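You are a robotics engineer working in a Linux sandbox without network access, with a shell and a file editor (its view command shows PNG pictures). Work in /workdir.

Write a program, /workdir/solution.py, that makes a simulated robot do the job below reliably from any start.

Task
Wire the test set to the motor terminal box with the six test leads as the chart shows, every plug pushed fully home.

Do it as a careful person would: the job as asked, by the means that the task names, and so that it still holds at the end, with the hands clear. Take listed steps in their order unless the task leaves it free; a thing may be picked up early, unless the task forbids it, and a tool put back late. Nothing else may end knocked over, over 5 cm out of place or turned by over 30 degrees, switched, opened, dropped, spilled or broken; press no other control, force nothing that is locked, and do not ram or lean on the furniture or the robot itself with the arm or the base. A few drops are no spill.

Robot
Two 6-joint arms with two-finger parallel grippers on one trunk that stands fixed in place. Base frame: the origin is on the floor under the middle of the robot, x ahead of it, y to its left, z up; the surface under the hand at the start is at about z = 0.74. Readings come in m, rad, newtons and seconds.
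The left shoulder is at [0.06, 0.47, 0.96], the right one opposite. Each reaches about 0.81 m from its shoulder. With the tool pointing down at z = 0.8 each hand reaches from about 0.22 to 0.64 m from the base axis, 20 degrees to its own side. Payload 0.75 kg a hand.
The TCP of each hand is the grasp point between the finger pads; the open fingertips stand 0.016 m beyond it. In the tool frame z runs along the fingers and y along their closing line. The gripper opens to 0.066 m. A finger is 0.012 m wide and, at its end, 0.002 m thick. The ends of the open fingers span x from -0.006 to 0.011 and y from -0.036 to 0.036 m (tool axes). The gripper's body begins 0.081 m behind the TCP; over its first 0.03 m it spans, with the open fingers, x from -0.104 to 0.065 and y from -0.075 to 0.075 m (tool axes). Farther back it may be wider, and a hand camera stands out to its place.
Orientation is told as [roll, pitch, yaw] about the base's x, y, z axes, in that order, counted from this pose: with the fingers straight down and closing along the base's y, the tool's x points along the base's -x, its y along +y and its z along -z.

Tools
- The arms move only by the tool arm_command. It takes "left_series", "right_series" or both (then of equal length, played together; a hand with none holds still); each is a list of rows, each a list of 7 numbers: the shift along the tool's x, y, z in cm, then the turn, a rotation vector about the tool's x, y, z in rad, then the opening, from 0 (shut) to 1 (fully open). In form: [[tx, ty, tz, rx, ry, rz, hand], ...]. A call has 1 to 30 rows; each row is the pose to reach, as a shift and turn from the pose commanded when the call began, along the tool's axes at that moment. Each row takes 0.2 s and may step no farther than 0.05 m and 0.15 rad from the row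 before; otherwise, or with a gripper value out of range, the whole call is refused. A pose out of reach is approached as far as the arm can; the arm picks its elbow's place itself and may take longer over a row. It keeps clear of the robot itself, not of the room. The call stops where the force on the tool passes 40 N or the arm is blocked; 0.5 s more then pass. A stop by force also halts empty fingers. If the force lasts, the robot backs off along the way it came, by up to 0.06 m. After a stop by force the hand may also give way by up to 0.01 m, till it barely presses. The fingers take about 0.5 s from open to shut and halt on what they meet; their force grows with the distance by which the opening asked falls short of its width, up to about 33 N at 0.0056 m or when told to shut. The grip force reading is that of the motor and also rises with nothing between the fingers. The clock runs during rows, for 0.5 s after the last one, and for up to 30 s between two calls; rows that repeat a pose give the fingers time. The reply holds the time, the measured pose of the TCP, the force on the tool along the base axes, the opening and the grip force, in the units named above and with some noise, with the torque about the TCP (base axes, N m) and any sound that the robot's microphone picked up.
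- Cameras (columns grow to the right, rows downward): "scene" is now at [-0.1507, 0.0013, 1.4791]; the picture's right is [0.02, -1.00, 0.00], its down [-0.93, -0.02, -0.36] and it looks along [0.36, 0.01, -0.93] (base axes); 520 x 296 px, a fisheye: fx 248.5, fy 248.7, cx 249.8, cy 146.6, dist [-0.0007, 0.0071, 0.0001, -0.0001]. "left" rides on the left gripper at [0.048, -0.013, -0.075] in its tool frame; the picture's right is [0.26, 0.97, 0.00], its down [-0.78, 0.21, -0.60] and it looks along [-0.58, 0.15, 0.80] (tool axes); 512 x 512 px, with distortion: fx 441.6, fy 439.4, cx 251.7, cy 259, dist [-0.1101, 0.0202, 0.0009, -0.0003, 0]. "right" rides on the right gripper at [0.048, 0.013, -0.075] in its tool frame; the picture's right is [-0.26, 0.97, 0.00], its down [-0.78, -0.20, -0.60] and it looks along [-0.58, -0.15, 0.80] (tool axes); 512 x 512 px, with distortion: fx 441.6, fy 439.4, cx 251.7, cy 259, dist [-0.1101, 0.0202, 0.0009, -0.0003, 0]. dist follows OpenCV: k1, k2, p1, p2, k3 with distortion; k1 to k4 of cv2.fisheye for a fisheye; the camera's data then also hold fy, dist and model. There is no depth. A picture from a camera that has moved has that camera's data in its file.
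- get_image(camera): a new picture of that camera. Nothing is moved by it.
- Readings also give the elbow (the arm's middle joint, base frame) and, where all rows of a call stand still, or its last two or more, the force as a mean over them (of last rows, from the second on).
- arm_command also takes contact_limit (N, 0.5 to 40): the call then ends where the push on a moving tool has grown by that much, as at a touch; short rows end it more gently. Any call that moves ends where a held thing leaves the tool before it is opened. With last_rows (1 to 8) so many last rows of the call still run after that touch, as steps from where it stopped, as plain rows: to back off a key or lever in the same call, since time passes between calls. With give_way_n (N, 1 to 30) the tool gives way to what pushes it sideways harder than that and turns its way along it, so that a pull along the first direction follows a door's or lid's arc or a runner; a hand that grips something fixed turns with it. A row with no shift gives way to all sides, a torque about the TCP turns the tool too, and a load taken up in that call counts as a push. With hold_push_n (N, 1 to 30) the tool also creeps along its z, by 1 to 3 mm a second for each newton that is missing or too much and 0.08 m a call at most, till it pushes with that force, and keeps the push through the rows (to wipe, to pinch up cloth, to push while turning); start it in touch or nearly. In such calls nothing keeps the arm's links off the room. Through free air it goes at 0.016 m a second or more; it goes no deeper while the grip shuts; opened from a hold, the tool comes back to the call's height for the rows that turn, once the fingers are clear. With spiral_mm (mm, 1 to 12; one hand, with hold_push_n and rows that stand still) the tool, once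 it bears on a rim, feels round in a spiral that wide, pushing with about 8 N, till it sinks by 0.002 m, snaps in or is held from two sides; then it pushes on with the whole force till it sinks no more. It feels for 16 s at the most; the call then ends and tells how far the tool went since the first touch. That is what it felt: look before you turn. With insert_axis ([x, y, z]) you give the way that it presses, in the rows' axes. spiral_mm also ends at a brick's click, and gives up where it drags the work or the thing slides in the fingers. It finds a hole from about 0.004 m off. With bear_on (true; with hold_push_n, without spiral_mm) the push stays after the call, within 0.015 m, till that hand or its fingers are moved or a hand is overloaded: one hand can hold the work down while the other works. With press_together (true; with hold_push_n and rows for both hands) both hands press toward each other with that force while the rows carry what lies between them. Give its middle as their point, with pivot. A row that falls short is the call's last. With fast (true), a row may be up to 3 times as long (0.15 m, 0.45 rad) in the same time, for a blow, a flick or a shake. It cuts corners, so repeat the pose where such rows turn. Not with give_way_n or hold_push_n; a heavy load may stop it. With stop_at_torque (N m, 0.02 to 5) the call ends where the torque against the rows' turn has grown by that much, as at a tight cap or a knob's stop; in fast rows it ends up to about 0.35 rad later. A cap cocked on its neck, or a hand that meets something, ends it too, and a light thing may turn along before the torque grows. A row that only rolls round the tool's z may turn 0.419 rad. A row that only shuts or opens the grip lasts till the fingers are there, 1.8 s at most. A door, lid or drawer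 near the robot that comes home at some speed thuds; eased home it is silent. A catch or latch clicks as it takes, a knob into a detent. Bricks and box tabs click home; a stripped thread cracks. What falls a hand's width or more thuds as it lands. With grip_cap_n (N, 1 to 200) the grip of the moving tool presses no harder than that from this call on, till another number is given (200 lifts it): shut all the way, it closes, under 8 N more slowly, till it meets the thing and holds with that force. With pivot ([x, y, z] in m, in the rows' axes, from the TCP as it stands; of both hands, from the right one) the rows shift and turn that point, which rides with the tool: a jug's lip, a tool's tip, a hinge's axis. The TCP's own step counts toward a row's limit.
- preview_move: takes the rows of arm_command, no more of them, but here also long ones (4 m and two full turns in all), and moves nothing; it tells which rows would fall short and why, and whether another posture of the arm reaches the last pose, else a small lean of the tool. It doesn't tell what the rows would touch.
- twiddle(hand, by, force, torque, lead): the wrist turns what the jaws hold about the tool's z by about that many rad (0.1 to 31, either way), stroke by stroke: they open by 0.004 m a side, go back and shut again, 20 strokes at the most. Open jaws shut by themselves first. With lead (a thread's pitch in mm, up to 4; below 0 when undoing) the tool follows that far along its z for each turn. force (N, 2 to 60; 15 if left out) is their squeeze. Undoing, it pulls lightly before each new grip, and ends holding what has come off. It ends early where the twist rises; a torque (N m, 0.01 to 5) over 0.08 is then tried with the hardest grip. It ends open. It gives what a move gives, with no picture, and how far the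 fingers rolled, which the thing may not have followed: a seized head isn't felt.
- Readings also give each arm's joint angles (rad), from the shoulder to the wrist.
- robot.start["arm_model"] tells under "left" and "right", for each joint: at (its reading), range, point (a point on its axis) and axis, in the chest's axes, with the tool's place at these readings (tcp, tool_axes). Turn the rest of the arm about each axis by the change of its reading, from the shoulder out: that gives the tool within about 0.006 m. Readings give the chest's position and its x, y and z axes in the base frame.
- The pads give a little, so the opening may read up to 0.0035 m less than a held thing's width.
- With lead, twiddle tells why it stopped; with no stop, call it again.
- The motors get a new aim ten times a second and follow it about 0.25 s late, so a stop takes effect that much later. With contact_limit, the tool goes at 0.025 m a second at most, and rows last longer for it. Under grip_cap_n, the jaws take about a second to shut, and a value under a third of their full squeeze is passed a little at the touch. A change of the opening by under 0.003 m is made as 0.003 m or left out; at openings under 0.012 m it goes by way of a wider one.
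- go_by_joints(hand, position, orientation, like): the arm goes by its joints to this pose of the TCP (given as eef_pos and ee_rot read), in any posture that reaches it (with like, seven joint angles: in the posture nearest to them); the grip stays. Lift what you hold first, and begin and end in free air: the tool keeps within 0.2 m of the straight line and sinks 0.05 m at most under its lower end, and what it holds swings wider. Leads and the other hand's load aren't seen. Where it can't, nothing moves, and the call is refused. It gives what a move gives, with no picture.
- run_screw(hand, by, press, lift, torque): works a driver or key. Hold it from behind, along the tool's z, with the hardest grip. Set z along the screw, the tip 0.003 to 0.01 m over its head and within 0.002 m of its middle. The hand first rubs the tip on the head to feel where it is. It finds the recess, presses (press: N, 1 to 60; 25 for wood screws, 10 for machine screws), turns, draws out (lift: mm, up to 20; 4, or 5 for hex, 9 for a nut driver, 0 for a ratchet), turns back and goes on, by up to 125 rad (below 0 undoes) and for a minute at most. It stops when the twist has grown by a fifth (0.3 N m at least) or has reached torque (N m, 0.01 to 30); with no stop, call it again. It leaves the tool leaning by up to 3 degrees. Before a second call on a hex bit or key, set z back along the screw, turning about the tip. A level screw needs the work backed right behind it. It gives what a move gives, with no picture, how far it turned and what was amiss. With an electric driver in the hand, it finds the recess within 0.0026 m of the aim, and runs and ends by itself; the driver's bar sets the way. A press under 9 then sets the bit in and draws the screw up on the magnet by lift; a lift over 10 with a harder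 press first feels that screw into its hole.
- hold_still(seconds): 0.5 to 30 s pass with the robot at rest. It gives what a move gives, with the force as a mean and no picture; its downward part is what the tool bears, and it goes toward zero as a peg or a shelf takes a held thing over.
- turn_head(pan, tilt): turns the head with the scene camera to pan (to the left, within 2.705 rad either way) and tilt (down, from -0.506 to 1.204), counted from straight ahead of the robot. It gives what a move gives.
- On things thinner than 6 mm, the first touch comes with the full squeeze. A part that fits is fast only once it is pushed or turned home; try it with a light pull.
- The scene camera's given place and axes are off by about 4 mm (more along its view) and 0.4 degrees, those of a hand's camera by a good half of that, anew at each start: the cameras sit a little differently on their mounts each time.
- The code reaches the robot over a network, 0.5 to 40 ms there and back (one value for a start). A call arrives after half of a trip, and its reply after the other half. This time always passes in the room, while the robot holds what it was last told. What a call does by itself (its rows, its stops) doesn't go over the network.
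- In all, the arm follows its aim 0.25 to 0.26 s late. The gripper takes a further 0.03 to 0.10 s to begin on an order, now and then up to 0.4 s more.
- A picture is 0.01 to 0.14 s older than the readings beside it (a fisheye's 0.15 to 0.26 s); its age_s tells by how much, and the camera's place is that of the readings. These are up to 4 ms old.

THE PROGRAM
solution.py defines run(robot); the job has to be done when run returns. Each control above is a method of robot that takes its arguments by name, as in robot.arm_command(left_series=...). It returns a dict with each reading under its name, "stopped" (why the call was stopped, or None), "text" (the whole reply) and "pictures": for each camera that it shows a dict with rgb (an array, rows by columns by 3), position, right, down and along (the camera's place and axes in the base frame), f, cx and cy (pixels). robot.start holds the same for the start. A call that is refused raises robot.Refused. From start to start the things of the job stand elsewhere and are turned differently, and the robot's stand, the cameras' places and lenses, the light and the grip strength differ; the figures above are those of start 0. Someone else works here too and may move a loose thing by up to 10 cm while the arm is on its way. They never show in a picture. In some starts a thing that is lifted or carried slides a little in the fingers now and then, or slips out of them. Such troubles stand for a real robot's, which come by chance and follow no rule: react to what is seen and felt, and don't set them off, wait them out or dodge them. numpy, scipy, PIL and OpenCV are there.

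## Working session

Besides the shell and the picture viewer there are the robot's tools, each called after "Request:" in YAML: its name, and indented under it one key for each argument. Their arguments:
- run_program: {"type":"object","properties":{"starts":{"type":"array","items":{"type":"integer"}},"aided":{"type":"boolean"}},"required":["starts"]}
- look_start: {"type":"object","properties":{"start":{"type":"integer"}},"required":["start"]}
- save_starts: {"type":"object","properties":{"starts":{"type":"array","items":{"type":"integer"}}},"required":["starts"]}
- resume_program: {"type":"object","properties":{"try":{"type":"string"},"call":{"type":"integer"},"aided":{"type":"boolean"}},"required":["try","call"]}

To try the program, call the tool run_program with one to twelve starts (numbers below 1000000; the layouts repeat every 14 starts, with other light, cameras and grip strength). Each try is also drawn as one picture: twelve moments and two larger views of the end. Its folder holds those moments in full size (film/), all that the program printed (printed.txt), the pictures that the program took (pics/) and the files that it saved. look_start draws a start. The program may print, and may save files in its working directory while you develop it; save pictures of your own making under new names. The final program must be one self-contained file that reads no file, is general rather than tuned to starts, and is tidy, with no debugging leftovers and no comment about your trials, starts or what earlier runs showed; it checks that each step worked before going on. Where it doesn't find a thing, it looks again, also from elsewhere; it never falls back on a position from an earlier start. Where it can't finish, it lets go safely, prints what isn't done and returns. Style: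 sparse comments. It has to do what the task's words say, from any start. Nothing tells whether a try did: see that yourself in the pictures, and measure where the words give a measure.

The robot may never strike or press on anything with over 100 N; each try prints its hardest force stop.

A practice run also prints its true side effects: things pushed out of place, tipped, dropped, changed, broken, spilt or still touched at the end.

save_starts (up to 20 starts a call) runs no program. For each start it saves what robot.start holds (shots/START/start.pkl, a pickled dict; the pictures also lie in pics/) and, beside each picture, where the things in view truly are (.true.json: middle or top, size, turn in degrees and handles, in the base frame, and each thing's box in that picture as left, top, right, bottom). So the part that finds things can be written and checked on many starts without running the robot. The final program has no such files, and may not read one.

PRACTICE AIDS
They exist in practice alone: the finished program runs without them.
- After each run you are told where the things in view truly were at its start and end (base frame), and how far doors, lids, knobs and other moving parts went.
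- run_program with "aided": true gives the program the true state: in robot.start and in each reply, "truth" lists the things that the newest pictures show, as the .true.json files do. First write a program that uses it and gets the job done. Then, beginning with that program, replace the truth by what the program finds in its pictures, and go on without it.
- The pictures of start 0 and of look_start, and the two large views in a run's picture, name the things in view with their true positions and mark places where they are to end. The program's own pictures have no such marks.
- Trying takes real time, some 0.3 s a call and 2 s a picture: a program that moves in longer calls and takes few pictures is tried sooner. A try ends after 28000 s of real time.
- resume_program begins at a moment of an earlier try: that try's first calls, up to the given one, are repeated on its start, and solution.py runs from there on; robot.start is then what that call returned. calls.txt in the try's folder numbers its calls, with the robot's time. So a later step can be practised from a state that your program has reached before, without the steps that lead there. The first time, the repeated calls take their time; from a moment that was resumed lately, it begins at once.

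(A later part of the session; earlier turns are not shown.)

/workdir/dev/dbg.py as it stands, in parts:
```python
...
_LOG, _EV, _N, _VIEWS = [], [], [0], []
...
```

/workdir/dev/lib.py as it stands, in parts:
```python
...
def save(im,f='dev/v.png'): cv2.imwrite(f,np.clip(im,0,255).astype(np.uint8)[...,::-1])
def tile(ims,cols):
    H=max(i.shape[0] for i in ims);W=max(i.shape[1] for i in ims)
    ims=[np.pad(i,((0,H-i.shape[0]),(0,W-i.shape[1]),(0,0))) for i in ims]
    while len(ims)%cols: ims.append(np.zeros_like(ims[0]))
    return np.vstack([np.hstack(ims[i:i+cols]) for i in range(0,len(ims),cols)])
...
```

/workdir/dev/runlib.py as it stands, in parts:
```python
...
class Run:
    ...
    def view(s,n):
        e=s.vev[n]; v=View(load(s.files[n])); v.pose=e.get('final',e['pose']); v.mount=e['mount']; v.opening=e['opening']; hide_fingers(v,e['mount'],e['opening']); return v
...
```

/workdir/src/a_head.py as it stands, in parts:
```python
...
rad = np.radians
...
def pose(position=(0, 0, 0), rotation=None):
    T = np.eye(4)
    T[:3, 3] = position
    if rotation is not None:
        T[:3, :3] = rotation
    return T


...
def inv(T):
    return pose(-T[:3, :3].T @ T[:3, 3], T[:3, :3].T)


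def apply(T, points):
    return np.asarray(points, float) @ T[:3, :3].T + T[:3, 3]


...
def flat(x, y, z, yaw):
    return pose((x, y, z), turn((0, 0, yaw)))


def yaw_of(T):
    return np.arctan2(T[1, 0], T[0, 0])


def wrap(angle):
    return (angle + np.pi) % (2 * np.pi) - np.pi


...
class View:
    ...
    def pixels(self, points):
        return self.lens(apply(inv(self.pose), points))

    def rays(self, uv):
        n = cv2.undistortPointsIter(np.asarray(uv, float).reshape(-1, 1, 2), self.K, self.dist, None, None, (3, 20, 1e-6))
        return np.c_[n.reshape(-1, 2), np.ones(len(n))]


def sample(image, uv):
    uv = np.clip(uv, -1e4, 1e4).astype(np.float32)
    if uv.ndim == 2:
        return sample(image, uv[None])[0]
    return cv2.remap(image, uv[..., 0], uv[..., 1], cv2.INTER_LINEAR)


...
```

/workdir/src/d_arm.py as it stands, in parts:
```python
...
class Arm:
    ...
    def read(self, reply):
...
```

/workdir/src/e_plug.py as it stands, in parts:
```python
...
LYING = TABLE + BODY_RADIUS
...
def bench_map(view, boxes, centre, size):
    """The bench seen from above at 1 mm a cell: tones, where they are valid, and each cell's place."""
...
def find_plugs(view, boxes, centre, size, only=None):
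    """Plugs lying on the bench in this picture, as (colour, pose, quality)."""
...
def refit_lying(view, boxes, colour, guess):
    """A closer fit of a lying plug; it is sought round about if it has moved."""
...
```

Request:
run_program:
  starts: [15,16,17,18,22,25]
  aided: true

```text
start 15: the program ran to its end; ended at 81 s after 49 calls; force stops 0; side effects: none; picture: runs/011_start15/film.png
truly, at the start (base frame, m): blue test lead middle [0.357, 0.414, 0.743]; blue plug middle [0.464, 0.322, 0.746], turned -117.0 degrees; white test lead middle [0.302, 0.255, 0.743]; white plug middle [0.438, 0.27, 0.746], turned -98.0 degrees; white plug middle [0.428, 0.202, 0.746], turned -98.0 degrees; red test lead middle [0.3, 0.006, 0.743]; red plug middle [0.411, 0.094, 0.746], turned -65.0 degrees; red plug middle [0.439, 0.032, 0.746], turned -66.0 degrees; black test lead middle [0.355, -0.119, 0.743]; black plug middle [0.479, -0.058, 0.746], turned -79.0 degrees; black plug middle [0.49, -0.125, 0.746], turned -75.0 degrees; yellow test lead middle [0.307, -0.173, 0.744]; yellow plug middle [0.44, -0.196, 0.747], turned -107.0 degrees; yellow plug middle [0.421, -0.266, 0.746], turned -118.0 degrees; green test lead middle [0.443, -0.352, 0.743]; green plug middle [0.577, -0.323, 0.746], turned -92.0 degrees
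truly, at the end (base frame, m): blue test lead middle [0.357, 0.414, 0.743]; blue plug middle [0.495, 0.383, 0.746], turned -116.0 degrees; white test lead middle [0.302, 0.255, 0.743]; white plug middle [0.438, 0.27, 0.746], turned -98.0 degrees; white plug middle [0.428, 0.202, 0.746], turned -98.0 degrees; red test lead middle [0.3, 0.006, 0.743]; red plug middle [0.411, 0.094, 0.746], turned -65.0 degrees; red plug middle [0.439, 0.032, 0.746], turned -66.0 degrees; black test lead middle [0.355, -0.119, 0.743]; black plug middle [0.479, -0.058, 0.746], turned -79.0 degrees; black plug middle [0.49, -0.125, 0.746], turned -75.0 degrees; yellow test lead middle [0.307, -0.173, 0.744]; green test lead middle [0.443, -0.352, 0.743]

start 16: the program ran to its end; ended at 87 s after 53 calls; force stops 0; side effects: none; picture: runs/011_start16/film.png
truly, at the start (base frame, m): blue test lead middle [0.436, 0.383, 0.743]; blue plug middle [0.566, 0.414, 0.746], turned -89.0 degrees; blue plug middle [0.579, 0.346, 0.746], turned -99.0 degrees; white test lead middle [0.365, 0.284, 0.743]; white plug middle [0.5, 0.261, 0.746], turned -117.0 degrees; white plug middle [0.471, 0.199, 0.746], turned -116.0 degrees; red test lead middle [0.296, 0.034, 0.743]; red plug middle [0.428, 0.083, 0.746], turned -83.0 degrees; red plug middle [0.436, 0.016, 0.746], turned -83.0 degrees; black test lead middle [0.299, -0.113, 0.743]; black plug middle [0.428, -0.069, 0.746], turned -85.0 degrees; black plug middle [0.434, -0.137, 0.746], turned -86.0 degrees; yellow test lead middle [0.339, -0.211, 0.743]; yellow plug middle [0.479, -0.193, 0.746], turned -97.0 degrees; yellow plug middle [0.47, -0.261, 0.746], turned -97.0 degrees; green test lead middle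 [0.394, -0.353, 0.743]
truly, at the end (base frame, m): blue test lead middle [0.436, 0.383, 0.743]; white test lead middle [0.365, 0.284, 0.743]; white plug middle [0.5, 0.261, 0.746], turned -117.0 degrees; white plug middle [0.471, 0.199, 0.746], turned -116.0 degrees; red test lead middle [0.296, 0.034, 0.743]; red plug middle [0.428, 0.083, 0.746], turned -83.0 degrees; red plug middle [0.436, 0.016, 0.746], turned -83.0 degrees; black test lead middle [0.299, -0.113, 0.743]; black plug middle [0.428, -0.069, 0.746], turned -85.0 degrees; black plug middle [0.434, -0.137, 0.746], turned -86.0 degrees; yellow test lead middle [0.339, -0.211, 0.743]; yellow plug middle [0.479, -0.193, 0.746], turned -97.0 degrees; yellow plug middle [0.47, -0.261, 0.746], turned -97.0 degrees; green test lead middle [0.394, -0.353, 0.743]

start 17: the program ran to its end; ended at 77 s after 47 calls; force stops 0; side effects: none; picture: runs/011_start17/film.png
truly, at the start (base frame, m): blue test lead middle [0.412, 0.282, 0.743]; blue plug middle [0.548, 0.32, 0.746], turned -89.0 degrees; blue plug middle [0.55, 0.252, 0.746], turned -89.0 degrees; white test lead middle [0.347, 0.123, 0.743]; white plug middle [0.457, 0.199, 0.746], turned -73.0 degrees; white plug middle [0.484, 0.137, 0.746], turned -71.0 degrees; red test lead middle [0.342, 0.082, 0.744]; red plug middle [0.483, 0.093, 0.747], turned -93.0 degrees; red plug middle [0.471, 0.027, 0.746], turned -100.0 degrees; black test lead middle [0.311, -0.066, 0.743]; black plug middle [0.442, -0.104, 0.746], turned -120.0 degrees; black plug middle [0.408, -0.163, 0.746], turned -121.0 degrees; yellow test lead middle [0.361, -0.151, 0.743]; yellow plug middle [0.497, -0.19, 0.746], turned -120.0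 degrees; yellow plug middle [0.463, -0.249, 0.746], turned -120.0 degrees; green test lead middle [0.298, -0.445, 0.743]
truly, at the end (base frame, m): blue test lead middle [0.412, 0.282, 0.743]; white test lead middle [0.347, 0.123, 0.743]; white plug middle [0.457, 0.199, 0.746], turned -73.0 degrees; white plug middle [0.484, 0.137, 0.746], turned -71.0 degrees; red test lead middle [0.342, 0.082, 0.744]; red plug middle [0.483, 0.093, 0.747], turned -93.0 degrees; red plug middle [0.471, 0.027, 0.746], turned -100.0 degrees; black test lead middle [0.311, -0.066, 0.743]; black plug middle [0.442, -0.104, 0.746], turned -120.0 degrees; black plug middle [0.408, -0.163, 0.746], turned -121.0 degrees; yellow test lead middle [0.361, -0.151, 0.743]; yellow plug middle [0.463, -0.249, 0.746], turned -120.0 degrees; green test lead middle [0.298, -0.445, 0.743]

start 18: the program ran to its end; ended at 95 s after 57 calls; force stops 0; side effects: none; picture: runs/011_start18/film.png
truly, at the start (base frame, m): blue test lead middle [0.374, 0.438, 0.743]; blue plug middle [0.503, 0.495, 0.746], turned -80.0 degrees; blue plug middle [0.515, 0.427, 0.746], turned -80.0 degrees; white test lead middle [0.459, 0.386, 0.743]; white plug middle [0.584, 0.433, 0.746], turned -125.0 degrees; white plug middle [0.546, 0.377, 0.746], turned -125.0 degrees; red test lead middle [0.351, 0.292, 0.743]; red plug middle [0.484, 0.243, 0.746], turned -124.0 degrees; red plug middle [0.446, 0.187, 0.746], turned -124.0 degrees; black test lead middle [0.328, -0.047, 0.743]; black plug middle [0.426, 0.049, 0.746], turned -59.0 degrees; black plug middle [0.46, -0.01, 0.746], turned -59.0 degrees; yellow test lead middle [0.271, -0.146, 0.743]; yellow plug middle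 [0.364, -0.04, 0.746], turned -55.0 degrees; yellow plug middle [0.403, -0.095, 0.746], turned -55.0 degrees; green test lead middle [0.257, -0.272, 0.743]
truly, at the end (base frame, m): blue test lead middle [0.374, 0.438, 0.743]; white test lead middle [0.459, 0.386, 0.743]; red test lead middle [0.351, 0.292, 0.743]; red plug middle [0.484, 0.243, 0.746], turned -124.0 degrees; red plug middle [0.446, 0.187, 0.746], turned -124.0 degrees; black test lead middle [0.328, -0.047, 0.743]; black plug middle [0.426, 0.049, 0.746], turned -59.0 degrees; black plug middle [0.46, -0.01, 0.746], turned -59.0 degrees; yellow test lead middle [0.271, -0.146, 0.743]; yellow plug middle [0.364, -0.04, 0.746], turned -55.0 degrees; yellow plug middle [0.403, -0.095, 0.746], turned -55.0 degrees; green test lead middle [0.257, -0.272, 0.743]; green plug middle [0.362, -0.184, 0.746], turned -64.0 degrees

start 22: the program ran to its end; ended at 84 s after 51 calls; force stops 0; side effects: none; picture: runs/011_start22/film.png
truly, at the start (base frame, m): blue test lead middle [0.327, 0.303, 0.743]; blue plug middle [0.463, 0.342, 0.746], turned -88.0 degrees; blue plug middle [0.466, 0.274, 0.746], turned -88.0 degrees; white test lead middle [0.314, 0.045, 0.743]; white plug middle [0.446, 0.083, 0.746], turned -88.0 degrees; white plug middle [0.448, 0.015, 0.746], turned -88.0 degrees; red test lead middle [0.346, 0.01, 0.743]; red plug middle [0.482, 0.049, 0.746], turned -89.0 degrees; black test lead middle [0.31, -0.113, 0.743]; black plug middle [0.445, -0.095, 0.746], turned -97.0 degrees; black plug middle [0.437, -0.162, 0.746], turned -97.0 degrees; yellow test lead middle [0.263, -0.321, 0.743]; yellow plug middle [0.361, -0.221, 0.746], turned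 -58.0 degrees; yellow plug middle [0.389, -0.266, 0.746], turned -51.0 degrees; green test lead middle [0.381, -0.379, 0.743]; green plug middle [0.494, -0.457, 0.746], turned -110.0 degrees
truly, at the end (base frame, m): blue test lead middle [0.327, 0.303, 0.743]; blue plug middle [0.466, 0.274, 0.746], turned -88.0 degrees; white test lead middle [0.314, 0.045, 0.743]; white plug middle [0.446, 0.083, 0.746], turned -88.0 degrees; white plug middle [0.448, 0.015, 0.746], turned -88.0 degrees; red test lead middle [0.346, 0.01, 0.743]; red plug middle [0.482, 0.049, 0.746], turned -89.0 degrees; red plug middle [0.484, -0.019, 0.746], turned -89.0 degrees; black test lead middle [0.31, -0.113, 0.743]; black plug middle [0.445, -0.095, 0.746], turned -97.0 degrees; black plug middle [0.437, -0.162, 0.746], turned -97.0 degrees; yellow test lead middle [0.263, -0.321, 0.743]; yellow plug middle [0.361, -0.221, 0.746], turned -58.0 degrees; yellow plug middle [0.389, -0.266, 0.746], turned -51.0 degrees; green test lead middle [0.381, -0.379, 0.743]

start 25: the program ran to its end; ended at 86 s after 53 calls; force stops 0; side effects: none; picture: runs/011_start25/film.png
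truly, at the start (base frame, m): blue test lead middle [0.284, 0.259, 0.743]; blue plug middle [0.416, 0.311, 0.746], turned -83.0 degrees; blue plug middle [0.424, 0.243, 0.746], turned -83.0 degrees; white test lead middle [0.477, 0.355, 0.743]; white plug middle [0.604, 0.303, 0.746], turned -126.0 degrees; white plug middle [0.563, 0.249, 0.746], turned -126.0 degrees; red test lead middle [0.311, 0.003, 0.743]; red plug middle [0.441, 0.062, 0.746], turned -80.0 degrees; red plug middle [0.45, -0.004, 0.746], turned -82.0 degrees; black test lead middle [0.317, -0.095, 0.745]; black plug middle [0.45, -0.112, 0.746], turned -115.0 degrees; black plug middle [0.415, -0.205, 0.746], turned -132.0 degrees; yellow test lead middle [0.349, -0.18, 0.743]; yellow plug middle [0.489, -0.161, 0.746], turned -103.0 degrees; yellow plug middle [0.48, -0.228, 0.746], turned -94.0 degrees; green test lead middle [0.428, -0.376, 0.743]
truly, at the end (base frame, m): blue test lead middle [0.284, 0.259, 0.743]; blue plug middle [0.424, 0.243, 0.746], turned -83.0 degrees; white test lead middle [0.477, 0.355, 0.743]; white plug middle [0.604, 0.303, 0.746], turned -126.0 degrees; red test lead middle [0.311, 0.003, 0.743]; red plug middle [0.441, 0.062, 0.746], turned -80.0 degrees; red plug middle [0.45, -0.004, 0.746], turned -82.0 degrees; black test lead middle [0.317, -0.095, 0.745]; black plug middle [0.415, -0.205, 0.746], turned -132.0 degrees; yellow test lead middle [0.349, -0.18, 0.743]; yellow plug middle [0.489, -0.161, 0.746], turned -103.0 degrees; yellow plug middle [0.48, -0.228, 0.746], turned -94.0 degrees; green test lead middle [0.428, -0.376, 0.743]; green plug middle [0.559, -0.414, 0.746], turned -121.0 degrees
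```

```bash
cd /workdir; for d in runs/01[1-9]*; do echo $d; grep "==\|!!\|Error\|match\|rows\|chart" $d/log.txt | cut -c1-220 | sed 's/np.float64//g'; done
```

```text
runs/011_start15
[4] chart 0.6407 [0.765 0.245 0.957]
[24] rows 0.5008
[24] match ((5.831699311733246), (0, 1, 2, 3, 4, 5)) 0.2338 [0.9729 0.9795 0.9769 0.9636 0.9717 0.9671]
[24] match ((5.775133788585663), (1, 0, 3, 2, 5, 4)) 0.3563 [0.9746 0.9698 0.9767 0.9644 0.9451 0.9445]
[24] == chart {'red': [(0, 0), (1, 1)], 'yellow': [(0, 1), (1, 0)], 'blue': [(0, 2), (1, 3)], 'green': [(0, 3), (1, 2)], 'white': [(0, 4), (1, 5)], 'black': [(0, 5), (1, 4)]}
[41] == loose {'red': 2, 'yellow': 2, 'green': 2, 'blue': 2, 'white': 2, 'black': 2}
[49] == time 113 {'arm_command': 47, 'turn_head': 1, 'get_image': 16}
runs/011_start16
[4] chart 0.6322 [0.75  0.24  0.957]
[24] rows 0.5077
[24] match ((5.808754622936249), (0, 1, 2, 3, 4, 5)) 0.2164 [0.9806 0.9688 0.9563 0.9539 0.9749 0.9743]
[24] match ((4.779108941555023), (1, 0, 3, 2, 5, 4)) 0.1743 [0.9716 0.9631 0.972  0.9279 0.9444 0.    ]
[24] == chart None
[26] rows 0.5133
[26] match ((5.827235281467438), (0, 1, 2, 3, 4, 5)) 0.2216 [0.9806 0.9688 0.9708 0.9566 0.9761 0.9743]
[26] match ((4.779108941555023), (1, 0, 3, 2, 5, 4)) 0.1743 [0.9716 0.9631 0.972  0.9279 0.9444 0.    ]
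[26] == chart None
[28] rows 0.5144
[28] match ((5.827235281467438), (0, 1, 2, 3, 4, 5)) 0.2216 [0.9806 0.9688 0.9708 0.9566 0.9761 0.9743]
[28] match ((5.7038105726242065), (1, 0, 3, 2, 5, 4)) 0.3437 [0.9763 0.9668 0.972  0.9279 0.9444 0.9163]
[28] == chart {'red': [(0, 0), (1, 1)], 'yellow': [(0, 1), (1, 0)], 'blue': [(0, 2), (1, 3)], 'green': [(0, 3), (1, 2)], 'white': [(0, 4), (1, 5)], 'black': [(0, 5), (1, 4)]}
[45] == loose {'red': 2, 'yellow': 2, 'green': 2, 'blue': 2, 'white': 2, 'black': 2}
[53] == time 107 {'arm_command': 51, 'turn_head': 1, 'get_image': 17}
runs/011_start17
[4] chart 0.671 [0.77  0.21  0.957]
[22] rows 0.5902
[22] match ((5.821513116359711), (0, 1, 2, 3, 4, 5)) 0.2063 [0.9804 0.9674 0.9538 0.967  0.9796 0.9734]
[22] match ((5.839013457298279), (1, 0, 3, 2, 5, 4)) 0.3954 [0.9707 0.9761 0.9742 0.9629 0.9671 0.9881]
[22] == chart {'red': [(0, 0), (1, 1)], 'yellow': [(0, 1), (1, 0)], 'blue': [(0, 2), (1, 3)], 'green': [(0, 3), (1, 2)], 'white': [(0, 4), (1, 5)], 'black': [(0, 5), (1, 4)]}
[39] == loose {'red': 2, 'yellow': 2, 'green': 2, 'blue': 2, 'white': 2, 'black': 2}
[47] == time 97 {'arm_command': 44, 'turn_head': 1, 'get_image': 15}
runs/011_start18
[4] chart 0.6512 [0.76  0.345 0.957]
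[24] rows 0.5351
[24] match ((5.791815400123596), (0, 1, 2, 3, 4, 5)) 0.2457 [0.9751 0.9685 0.9707 0.9535 0.9581 0.9659]
[24] match ((4.888950705528259), (1, 0, 3, 2, 5, 4)) 0.1776 [0.9837 0.9863 0.9804 0.9738 0.9648 0.    ]
[24] == chart None
[26] rows 0.5719
[26] match ((5.816030204296112), (0, 1, 2, 3, 4, 5)) 0.2314 [0.9751 0.9685 0.9753 0.9649 0.964  0.9683]
[26] match ((4.888950705528259), (1, 0, 3, 2, 5, 4)) 0.1776 [0.9837 0.9863 0.9804 0.9738 0.9648 0.    ]
[26] == chart None
[28] rows 0.3175
[30] rows 0.4978
[30] match ((5.816030204296112), (0, 1, 2, 3, 4, 5)) 0.2314 [0.9751 0.9685 0.9753 0.9649 0.964  0.9683]
[30] match ((4.888950705528259), (1, 0, 3, 2, 5, 4)) 0.1776 [0.9837 0.9863 0.9804 0.9738 0.9648 0.    ]
[30] == chart None
[32] rows 0.5008
[32] match ((5.8174357414245605), (0, 1, 2, 3, 4, 5)) 0.2314 [0.9751 0.9685 0.9753 0.9649 0.964  0.9697]
[32] match ((5.860231876373291), (1, 0, 3, 2, 5, 4)) 0.3768 [0.9837 0.9863 0.9804 0.9738 0.9648 0.9713]
[32] == chart {'red': [(0, 0), (1, 1)], 'yellow': [(0, 1), (1, 0)], 'blue': [(0, 2), (1, 3)], 'green': [(0, 3), (1, 2)], 'white': [(0, 4), (1, 5)], 'black': [(0, 5), (1, 4)]}
[49] == loose {'red': 2, 'yellow': 2, 'green': 2, 'blue': 2, 'white': 2, 'black': 2}
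[57] == time 124 {'arm_command': 54, 'turn_head': 1, 'get_image': 20}
runs/011_start22
[4] chart 0.6628 [0.755 0.155 0.957]
[22] rows 0.5132
[22] match ((5.841659843921661), (0, 1, 2, 3, 4, 5)) 0.2247 [0.9792 0.9702 0.977  0.9665 0.9747 0.9741]
[22] match ((4.889405250549316), (1, 0, 3, 2, 5, 4)) 0.1786 [0.9846 0.9721 0.9836 0.974  0.9752 0.    ]
[22] == chart None
[24] rows 0.5048
[24] match ((5.84950190782547), (0, 1, 2, 3, 4, 5)) 0.2215 [0.9792 0.9702 0.977  0.9665 0.9797 0.977 ]
[24] match ((4.889405250549316), (1, 0, 3, 2, 5, 4)) 0.1786 [0.9846 0.9721 0.9836 0.974  0.9752 0.    ]
[24] == chart None
[26] rows 0.5048
[26] match ((5.84950190782547), (0, 1, 2, 3, 4, 5)) 0.2215 [0.9792 0.9702 0.977  0.9665 0.9797 0.977 ]
[26] match ((5.888201832771301), (1, 0, 3, 2, 5, 4)) 0.3754 [0.9885 0.983  0.9871 0.974  0.9752 0.9804]
[26] == chart {'red': [(0, 0), (1, 1)], 'yellow': [(0, 1), (1, 0)], 'blue': [(0, 2), (1, 3)], 'green': [(0, 3), (1, 2)], 'white': [(0, 4), (1, 5)], 'black': [(0, 5), (1, 4)]}
[43] == loose {'red': 2, 'yellow': 2, 'green': 2, 'blue': 2, 'white': 2, 'black': 0}
[51] == time 110 {'arm_command': 49, 'turn_head': 1, 'get_image': 18}
runs/011_start25
[4] chart 0.6433 [0.7711 0.1698 0.957 ]
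[24] rows 0.6086
[24] match ((5.803508460521698), (0, 1, 2, 3, 4, 5)) 0.2084 [0.9665 0.9779 0.9625 0.9598 0.9738 0.9629]
[24] match ((4.896305501461029), (1, 0, 3, 2, 5, 4)) 0.1919 [0.9829 0.986  0.9812 0.9761 0.9701 0.    ]
[24] == chart None
[26] rows 0.5974
[26] match ((5.803508460521698), (0, 1, 2, 3, 4, 5)) 0.2084 [0.9665 0.9779 0.9625 0.9598 0.9738 0.9629]
[26] match ((4.896305501461029), (1, 0, 3, 2, 5, 4)) 0.1919 [0.9829 0.986  0.9812 0.9761 0.9701 0.    ]
[26] == chart None
[28] rows 0.598
[28] match ((5.803508460521698), (0, 1, 2, 3, 4, 5)) 0.2084 [0.9665 0.9779 0.9625 0.9598 0.9738 0.9629]
[28] match ((5.895857512950897), (1, 0, 3, 2, 5, 4)) 0.3775 [0.9829 0.9912 0.9897 0.9761 0.9701 0.9859]
[28] == chart {'red': [(0, 0), (1, 1)], 'yellow': [(0, 1), (1, 0)], 'blue': [(0, 2), (1, 3)], 'green': [(0, 3), (1, 2)], 'white': [(0, 4), (1, 5)], 'black': [(0, 5), (1, 4)]}
[45] == loose {'red': 2, 'yellow': 2, 'green': 2, 'blue': 2, 'white': 2, 'black': 2}
[53] == time 115 {'arm_command': 52, 'turn_head': 1, 'get_image': 18}
```

```bash
cd /workdir && cat > dev/ev_find.py <<'E'
exec(open('/workdir/dev/runlib.py').read())
import sys
from multiprocessing import Pool
def truths(R):
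    tr={}
    for e in R.ev:
        if e['kind']=='truth':
            for t in e['truth']:
                if t['name'].endswith('plug'): tr[(t['name'],tuple(t['centre']))]=(t['name'].split()[0],flat(t['centre'][0]+0.003,t['centre'][1],LYING,rad(t['yaw']+90))@pose((-0.0085,0,0)))
    return list(tr.values())
def job(name):
    R=Run(name); tr=truths(R); b=[e for e in R.ev if e['kind']=='boxes'][0]; out=[]
    for n in sorted(R.files):
        if n<=b['n']: continue
        v=R.view(n); eye=v.pose[:3,3]; ray=v.pose[:3,:3]@v.rays([[256,200]])[0]; spot=eye+ray*(LYING-eye[2])/ray[2]
        if v.opening<0.04:
            T0=min([T for c,T in tr if c=='black'],key=lambda T:np.linalg.norm(T[:3,3]-(v.pose@inv(v.mount))[:3,3]))
            rs=[]
            for d in ([0,0,0],[4,3,10],[-4,-3,-10],[-5,4,8]):
                T=refit_lying(v,b['boxes'],'black',T0@flat(d[0]/1e3,d[1]/1e3,0,rad(d[2])))
                rs.append('none' if T is None else '%.1f,%.1f,%.0f'%(*((inv(T0)@T)[:2,3]*1e3),np.degrees(yaw_of(inv(T0)@T))))
            out.append(f'{n} hover '+' '.join(rs)); continue
        F=find_plugs(v,b['boxes'],spot,0.4); s=''
        for c,T,q in F:
            m=[(np.linalg.norm(T[:2,3]-U[:2,3]),abs(wrap(yaw_of(T)-yaw_of(U)))) for k,U in tr if k==c]
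            d,a=min(m,default=(1,0))
            if c=='black' or d>0.02 or a>0.3: s+=' %s%s(%.0f,%.0f,q%.2f)'%('' if d<0.02 and a<0.3 else '*',c,d*1e3,np.degrees(a),q)
        for k,U in tr:
            uv=v.pixels(apply(U,[(0.033,0,0),(-0.028,0,0),(0,0.012,0),(0,-0.012,0)]))
            if sample(v.free,uv).min()>0.99 and np.linalg.norm(U[:3,3]-eye)<0.42 and not any(c==k and np.linalg.norm(T[:2,3]-U[:2,3])<0.02 for c,T,q in F): s+=' MISS-'+k
        if s: out.append(f'{n}'+s)
    return name+': '+' | '.join(out)
if __name__=='__main__':
    with Pool(2) as p:
        for r in p.map(job,sys.argv[1:] or ['011_start%d'%k for k in (15,16,17,18,22,25)]): print(r)
E
OMP_NUM_THREADS=1 python dev/ev_find.py; cat > dev/t12.py <<'E'
exec(open('/workdir/dev/runlib.py').read())
ims=[]
for k in (15,16,17,18,22,25):
    R=Run('011_start%d'%k); ns=sorted(R.files)
    for n in (ns[-4],ns[-1]): ims.append(cv2.resize(R.view(n).rgb[::-1,::-1],None,fx=0.6,fy=0.6,interpolation=cv2.INTER_AREA))
save(tile(ims,4))
E
python dev/t12.py
```

```text
011_start15: 30 *blue(4,180,q0.55) | 32 MISS-white | 35 black(2,0,q0.77) *black(66,6,q0.56) MISS-black | 37 black(3,1,q0.84) | 43 MISS-black MISS-black | 45 *black(10,178,q0.63) black(2,0,q0.76) | 47 hover 1.2,-0.9,0 1.3,-0.9,0 1.2,-0.9,0 1.1,-0.9,0 | 49 hover 2.3,-1.0,-0 2.3,-1.0,-0 2.3,-1.0,-0 2.3,-1.0,-0
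011_start16: 39 black(1,0,q0.84) black(2,1,q0.86) | 41 *black(5,177,q0.62) *black(33,178,q0.56) *black(24,177,q0.65) | 43 *black(237,3,q0.61) | 47 black(3,1,q0.73) MISS-black | 49 black(2,0,q0.85) *black(11,178,q0.63) black(2,1,q0.92) | 51 hover 4.0,-1.6,0 4.1,-1.6,0 4.0,-1.6,0 3.9,-1.6,0 | 53 hover 3.0,-0.5,0 3.1,-0.5,0 3.0,-0.5,0 2.9,-0.5,0
011_start17: 33 black(2,0,q0.90) black(2,0,q0.66) | 35 black(4,1,q0.62) | 41 black(2,1,q0.87) black(2,1,q0.81) | 43 black(4,0,q0.88) black(3,1,q0.81) | 45 hover 2.2,1.7,-0 2.5,1.6,-0 2.4,1.6,-0 2.4,1.6,-0 | 47 hover 2.0,1.4,0 2.0,1.4,0 1.4,1.4,0 1.9,1.4,0
011_start18: 40 black(3,1,q0.75) black(4,1,q0.91) | 43 black(5,1,q0.84) | 51 *black(15,179,q0.59) black(6,1,q0.59) black(3,1,q0.69) | 53 black(5,1,q0.83) black(3,1,q0.97) | 55 hover 3.1,-2.8,1 3.2,-2.8,1 2.9,-3.1,-1 0.8,-2.1,1 | 57 hover 4.4,-1.6,0 4.4,-1.6,0 4.6,-1.9,-1 4.4,-1.6,0
011_start22: 37 black(8,0,q0.67) *black(38,4,q0.63) | 39 MISS-black | 45 black(10,0,q0.78) MISS-black | 47 *black(34,177,q0.56) *black(21,179,q0.61) MISS-black MISS-black | 49 hover -1.4,-6.7,-1 3.2,-6.9,179 -5.2,-6.4,-0 3.2,-6.9,179 | 51 hover -8.0,-5.5,-1 -8.0,-5.5,-1 -3.6,-5.9,-1 -8.0,-5.5,-1
011_start25: 39 black(1,0,q0.90) black(1,0,q0.82) *black(128,174,q0.62) | 41 black(0,1,q0.97) | 47 black(2,0,q0.97) black(0,0,q0.86) | 49 black(2,0,q0.93) black(2,0,q0.82) | 51 hover 2.0,-0.2,-0 2.0,-0.2,-0 1.9,-0.2,-0 1.9,-0.2,-0 | 53 hover 2.7,-1.4,1 3.4,-1.5,1 2.5,-1.3,1 3.2,-1.4,1
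```

View /workdir/dev/v.png

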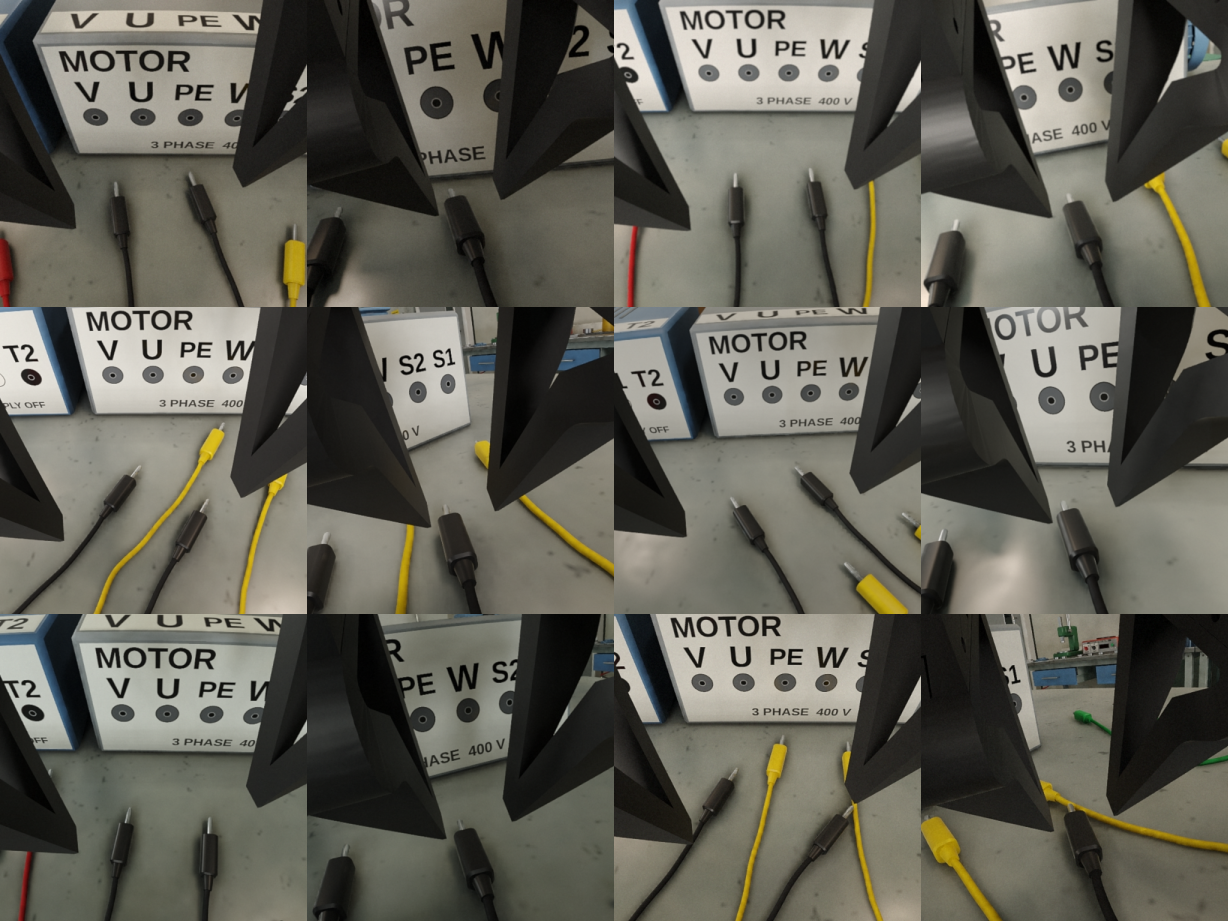

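```bash
cd /workdir && cat > dev/t13.py <<'E'
exec(open('/workdir/dev/ev_find.py').read().split("if __name__")[0])
ims=[]
for k,n in ((22,45),(22,47),(22,49),(15,43),(15,35),(16,41),(16,47),(18,51)):
    R=Run('011_start%d'%k); v=R.view(n); tr=[T for c,T in truths(R) if c=='black']; b=[e for e in R.ev if e['kind']=='boxes'][0]
    spot=np.mean([T[:2,3] for T in tr],0)
    im,valid,grid=bench_map(v,b['boxes'],spot,0.15)
    g=np.dstack([(im.mean(2)+1.5)*130]*3); g[~valid]*=np.array([1,0.5,0.5])
    ims.append(cv2.resize(g[::-1,::-1],None,fx=2,fy=2,interpolation=cv2.INTER_CUBIC))
    _LOG.clear(); find_plugs(v,b['boxes'],spot,0.15,'black'); print(k,n,[T[:2,3].round(3) for T in tr]); print('\n'.join(l[:130] for l in _LOG[:4]))
save(tile(ims,4))
E
python dev/t13.py
```

```text
22 45 [array([ 0.44 , -0.094]), array([ 0.432, -0.161])]
[0] cand black [ 0.438  -0.0963  0.7279] -6.053 3.984 [0.3548 0.9535 0.8485] [1. 1. 1.] 0.5194
[0] cand black [ 0.4012 -0.1601  0.742 ] -5.975 2.07 [0.216  0.7174 0.8857] [1.  1.  0.9] 0.3472
[0] cand black [ 0.4216 -0.1672  0.7388] 170 1.753 [0.5714 0.7018 0.0833] [1. 1. 1.] 0.3339
22 47 [array([ 0.44 , -0.094]), array([ 0.432, -0.161])]
[0] cand black [ 0.4315 -0.1003  0.7402] 168.8 3.364 [0.3814 0.6731 0.8   ] [1. 1. 1.] 0.4817
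[0] cand black [ 0.3979 -0.1606  0.7412] -6.824 2.193 [0.2605 0.4783 0.8485] [1. 1. 1.] 0.3999
[0] cand black [ 0.3993 -0.0931  0.7404] -0.8089 1.97 [0.5484 0.6042 0.6111] [1. 1. 1.] 0.5232
[0] cand black [ 0.3534 -0.0828  0.7465] 163.3 1.509 [0.4483 0.     0.8824] [0.2 0.  1. ] 0.4336
22 49 [array([ 0.44 , -0.094]), array([ 0.432, -0.161])]
[0] cand black [ 0.4419 -0.1012  0.7407] 172 5.069 [0.7563 0.75   0.1   ] [1.  0.1 1. ] 0.4419
[0] cand black [ 0.4264 -0.1541  0.7457] 170.5 1.359 [0.3093 0.     0.    ] [0.8 0.  1. ] 0.1436
[0] cand black [ 0.4232 -0.1584  0.7474] -4.934 1.358 [0.4598 0.0323 0.    ] [0.7 1.  0. ] 0.2313
15 43 [array([ 0.474, -0.06 ]), array([ 0.485, -0.127])]
[0] cand black [ 0.481  -0.0584  0.7322] 12.27 3.291 [0.4 1.  0.5] [1. 1. 1.] 0.4063
[0] cand black [ 0.4765 -0.1244  0.761 ] 12.39 3.277 [0.4309 0.75   0.2121] [1. 1. 1.] 0.2407
[0] cand black [ 0.4752 -0.1255  0.7531] 16.99 2.964 [0.3254 0.7907 0.8235] [1. 1. 1.] 0.374
15 35 [array([ 0.474, -0.06 ]), array([ 0.485, -0.127])]
[0] cand black [ 0.4863 -0.1285  0.7441] 15.07 3.451 [0.7717 0.9667 0.5909] [1. 1. 1.] 0.4431
[0] cand black [ 0.4671 -0.0598  0.7541] 9.383 3.242 [0.5464 0.7742 0.4762] [1. 1. 1.] 0.4519
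[0] cand black [ 0.4771 -0.1303  0.7461] -167.2 2.763 [0.6042 0.8462 0.1053] [1. 1. 1.] 0.4973
[0] cand black [ 0.407  -0.1507  0.7455] 12.68 1.479 [0.3661 0.5476 0.5   ] [1. 1. 1.] 0.2094
16 41 [array([ 0.423, -0.07 ]), array([ 0.429, -0.138])]
[0] cand black [ 0.4301 -0.1421  0.752 ] -172.6 3.53 [0.7379 0.6667 0.4   ] [1. 1. 1.] 0.4482
[0] cand black [ 0.3907 -0.0735  0.7427] -174.9 2.14 [0.5208 0.94   0.    ] [0.8 1.  0. ] 0.4783
[0] cand black [ 0.401  -0.1395  0.7439] -173.2 2.136 [0.4954 0.9375 0.3913] [1. 1. 1.] 0.5398
16 47 [array([ 0.423, -0.07 ]), array([ 0.429, -0.138])]
[0] cand black [ 0.4256 -0.0697  0.7403] 5.813 3.499 [0.8 1.  0.3] [1. 1. 1.] 0.4224
[0] cand black [ 0.4308 -0.1391  0.7411] 4.873 3.209 [0.6 1.  0.7] [1. 1. 1.] 0.6525
[0] cand black [ 0.3541 -0.0761  0.7429] 2.43 1.428 [0.4091 0.96   0.    ] [0.7 1.  0. ] 0.2786
18 51 [array([0.422, 0.045]), array([ 0.456, -0.014])]
[0] cand black [ 0.4402 -0.0141  0.7615] -148.4 2.578 [0.6585 0.7963 0.2609] [1. 1. 1.] 0.4653
[0] cand black [0.4203 0.039  0.7366] 30.35 2.275 [0.7815 0.5429 0.2857] [1. 1. 1.] 0.4107
[0] cand black [0.4267 0.0442 0.7413] 31.55 2.206 [0.7059 0.9714 0.8889] [1. 1. 1.] 0.4194
[0] cand black [ 0.4586 -0.0143  0.7465] 30.52 2.168 [0.8852 0.6111 0.4   ] [1. 1. 1.] 0.3907
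```

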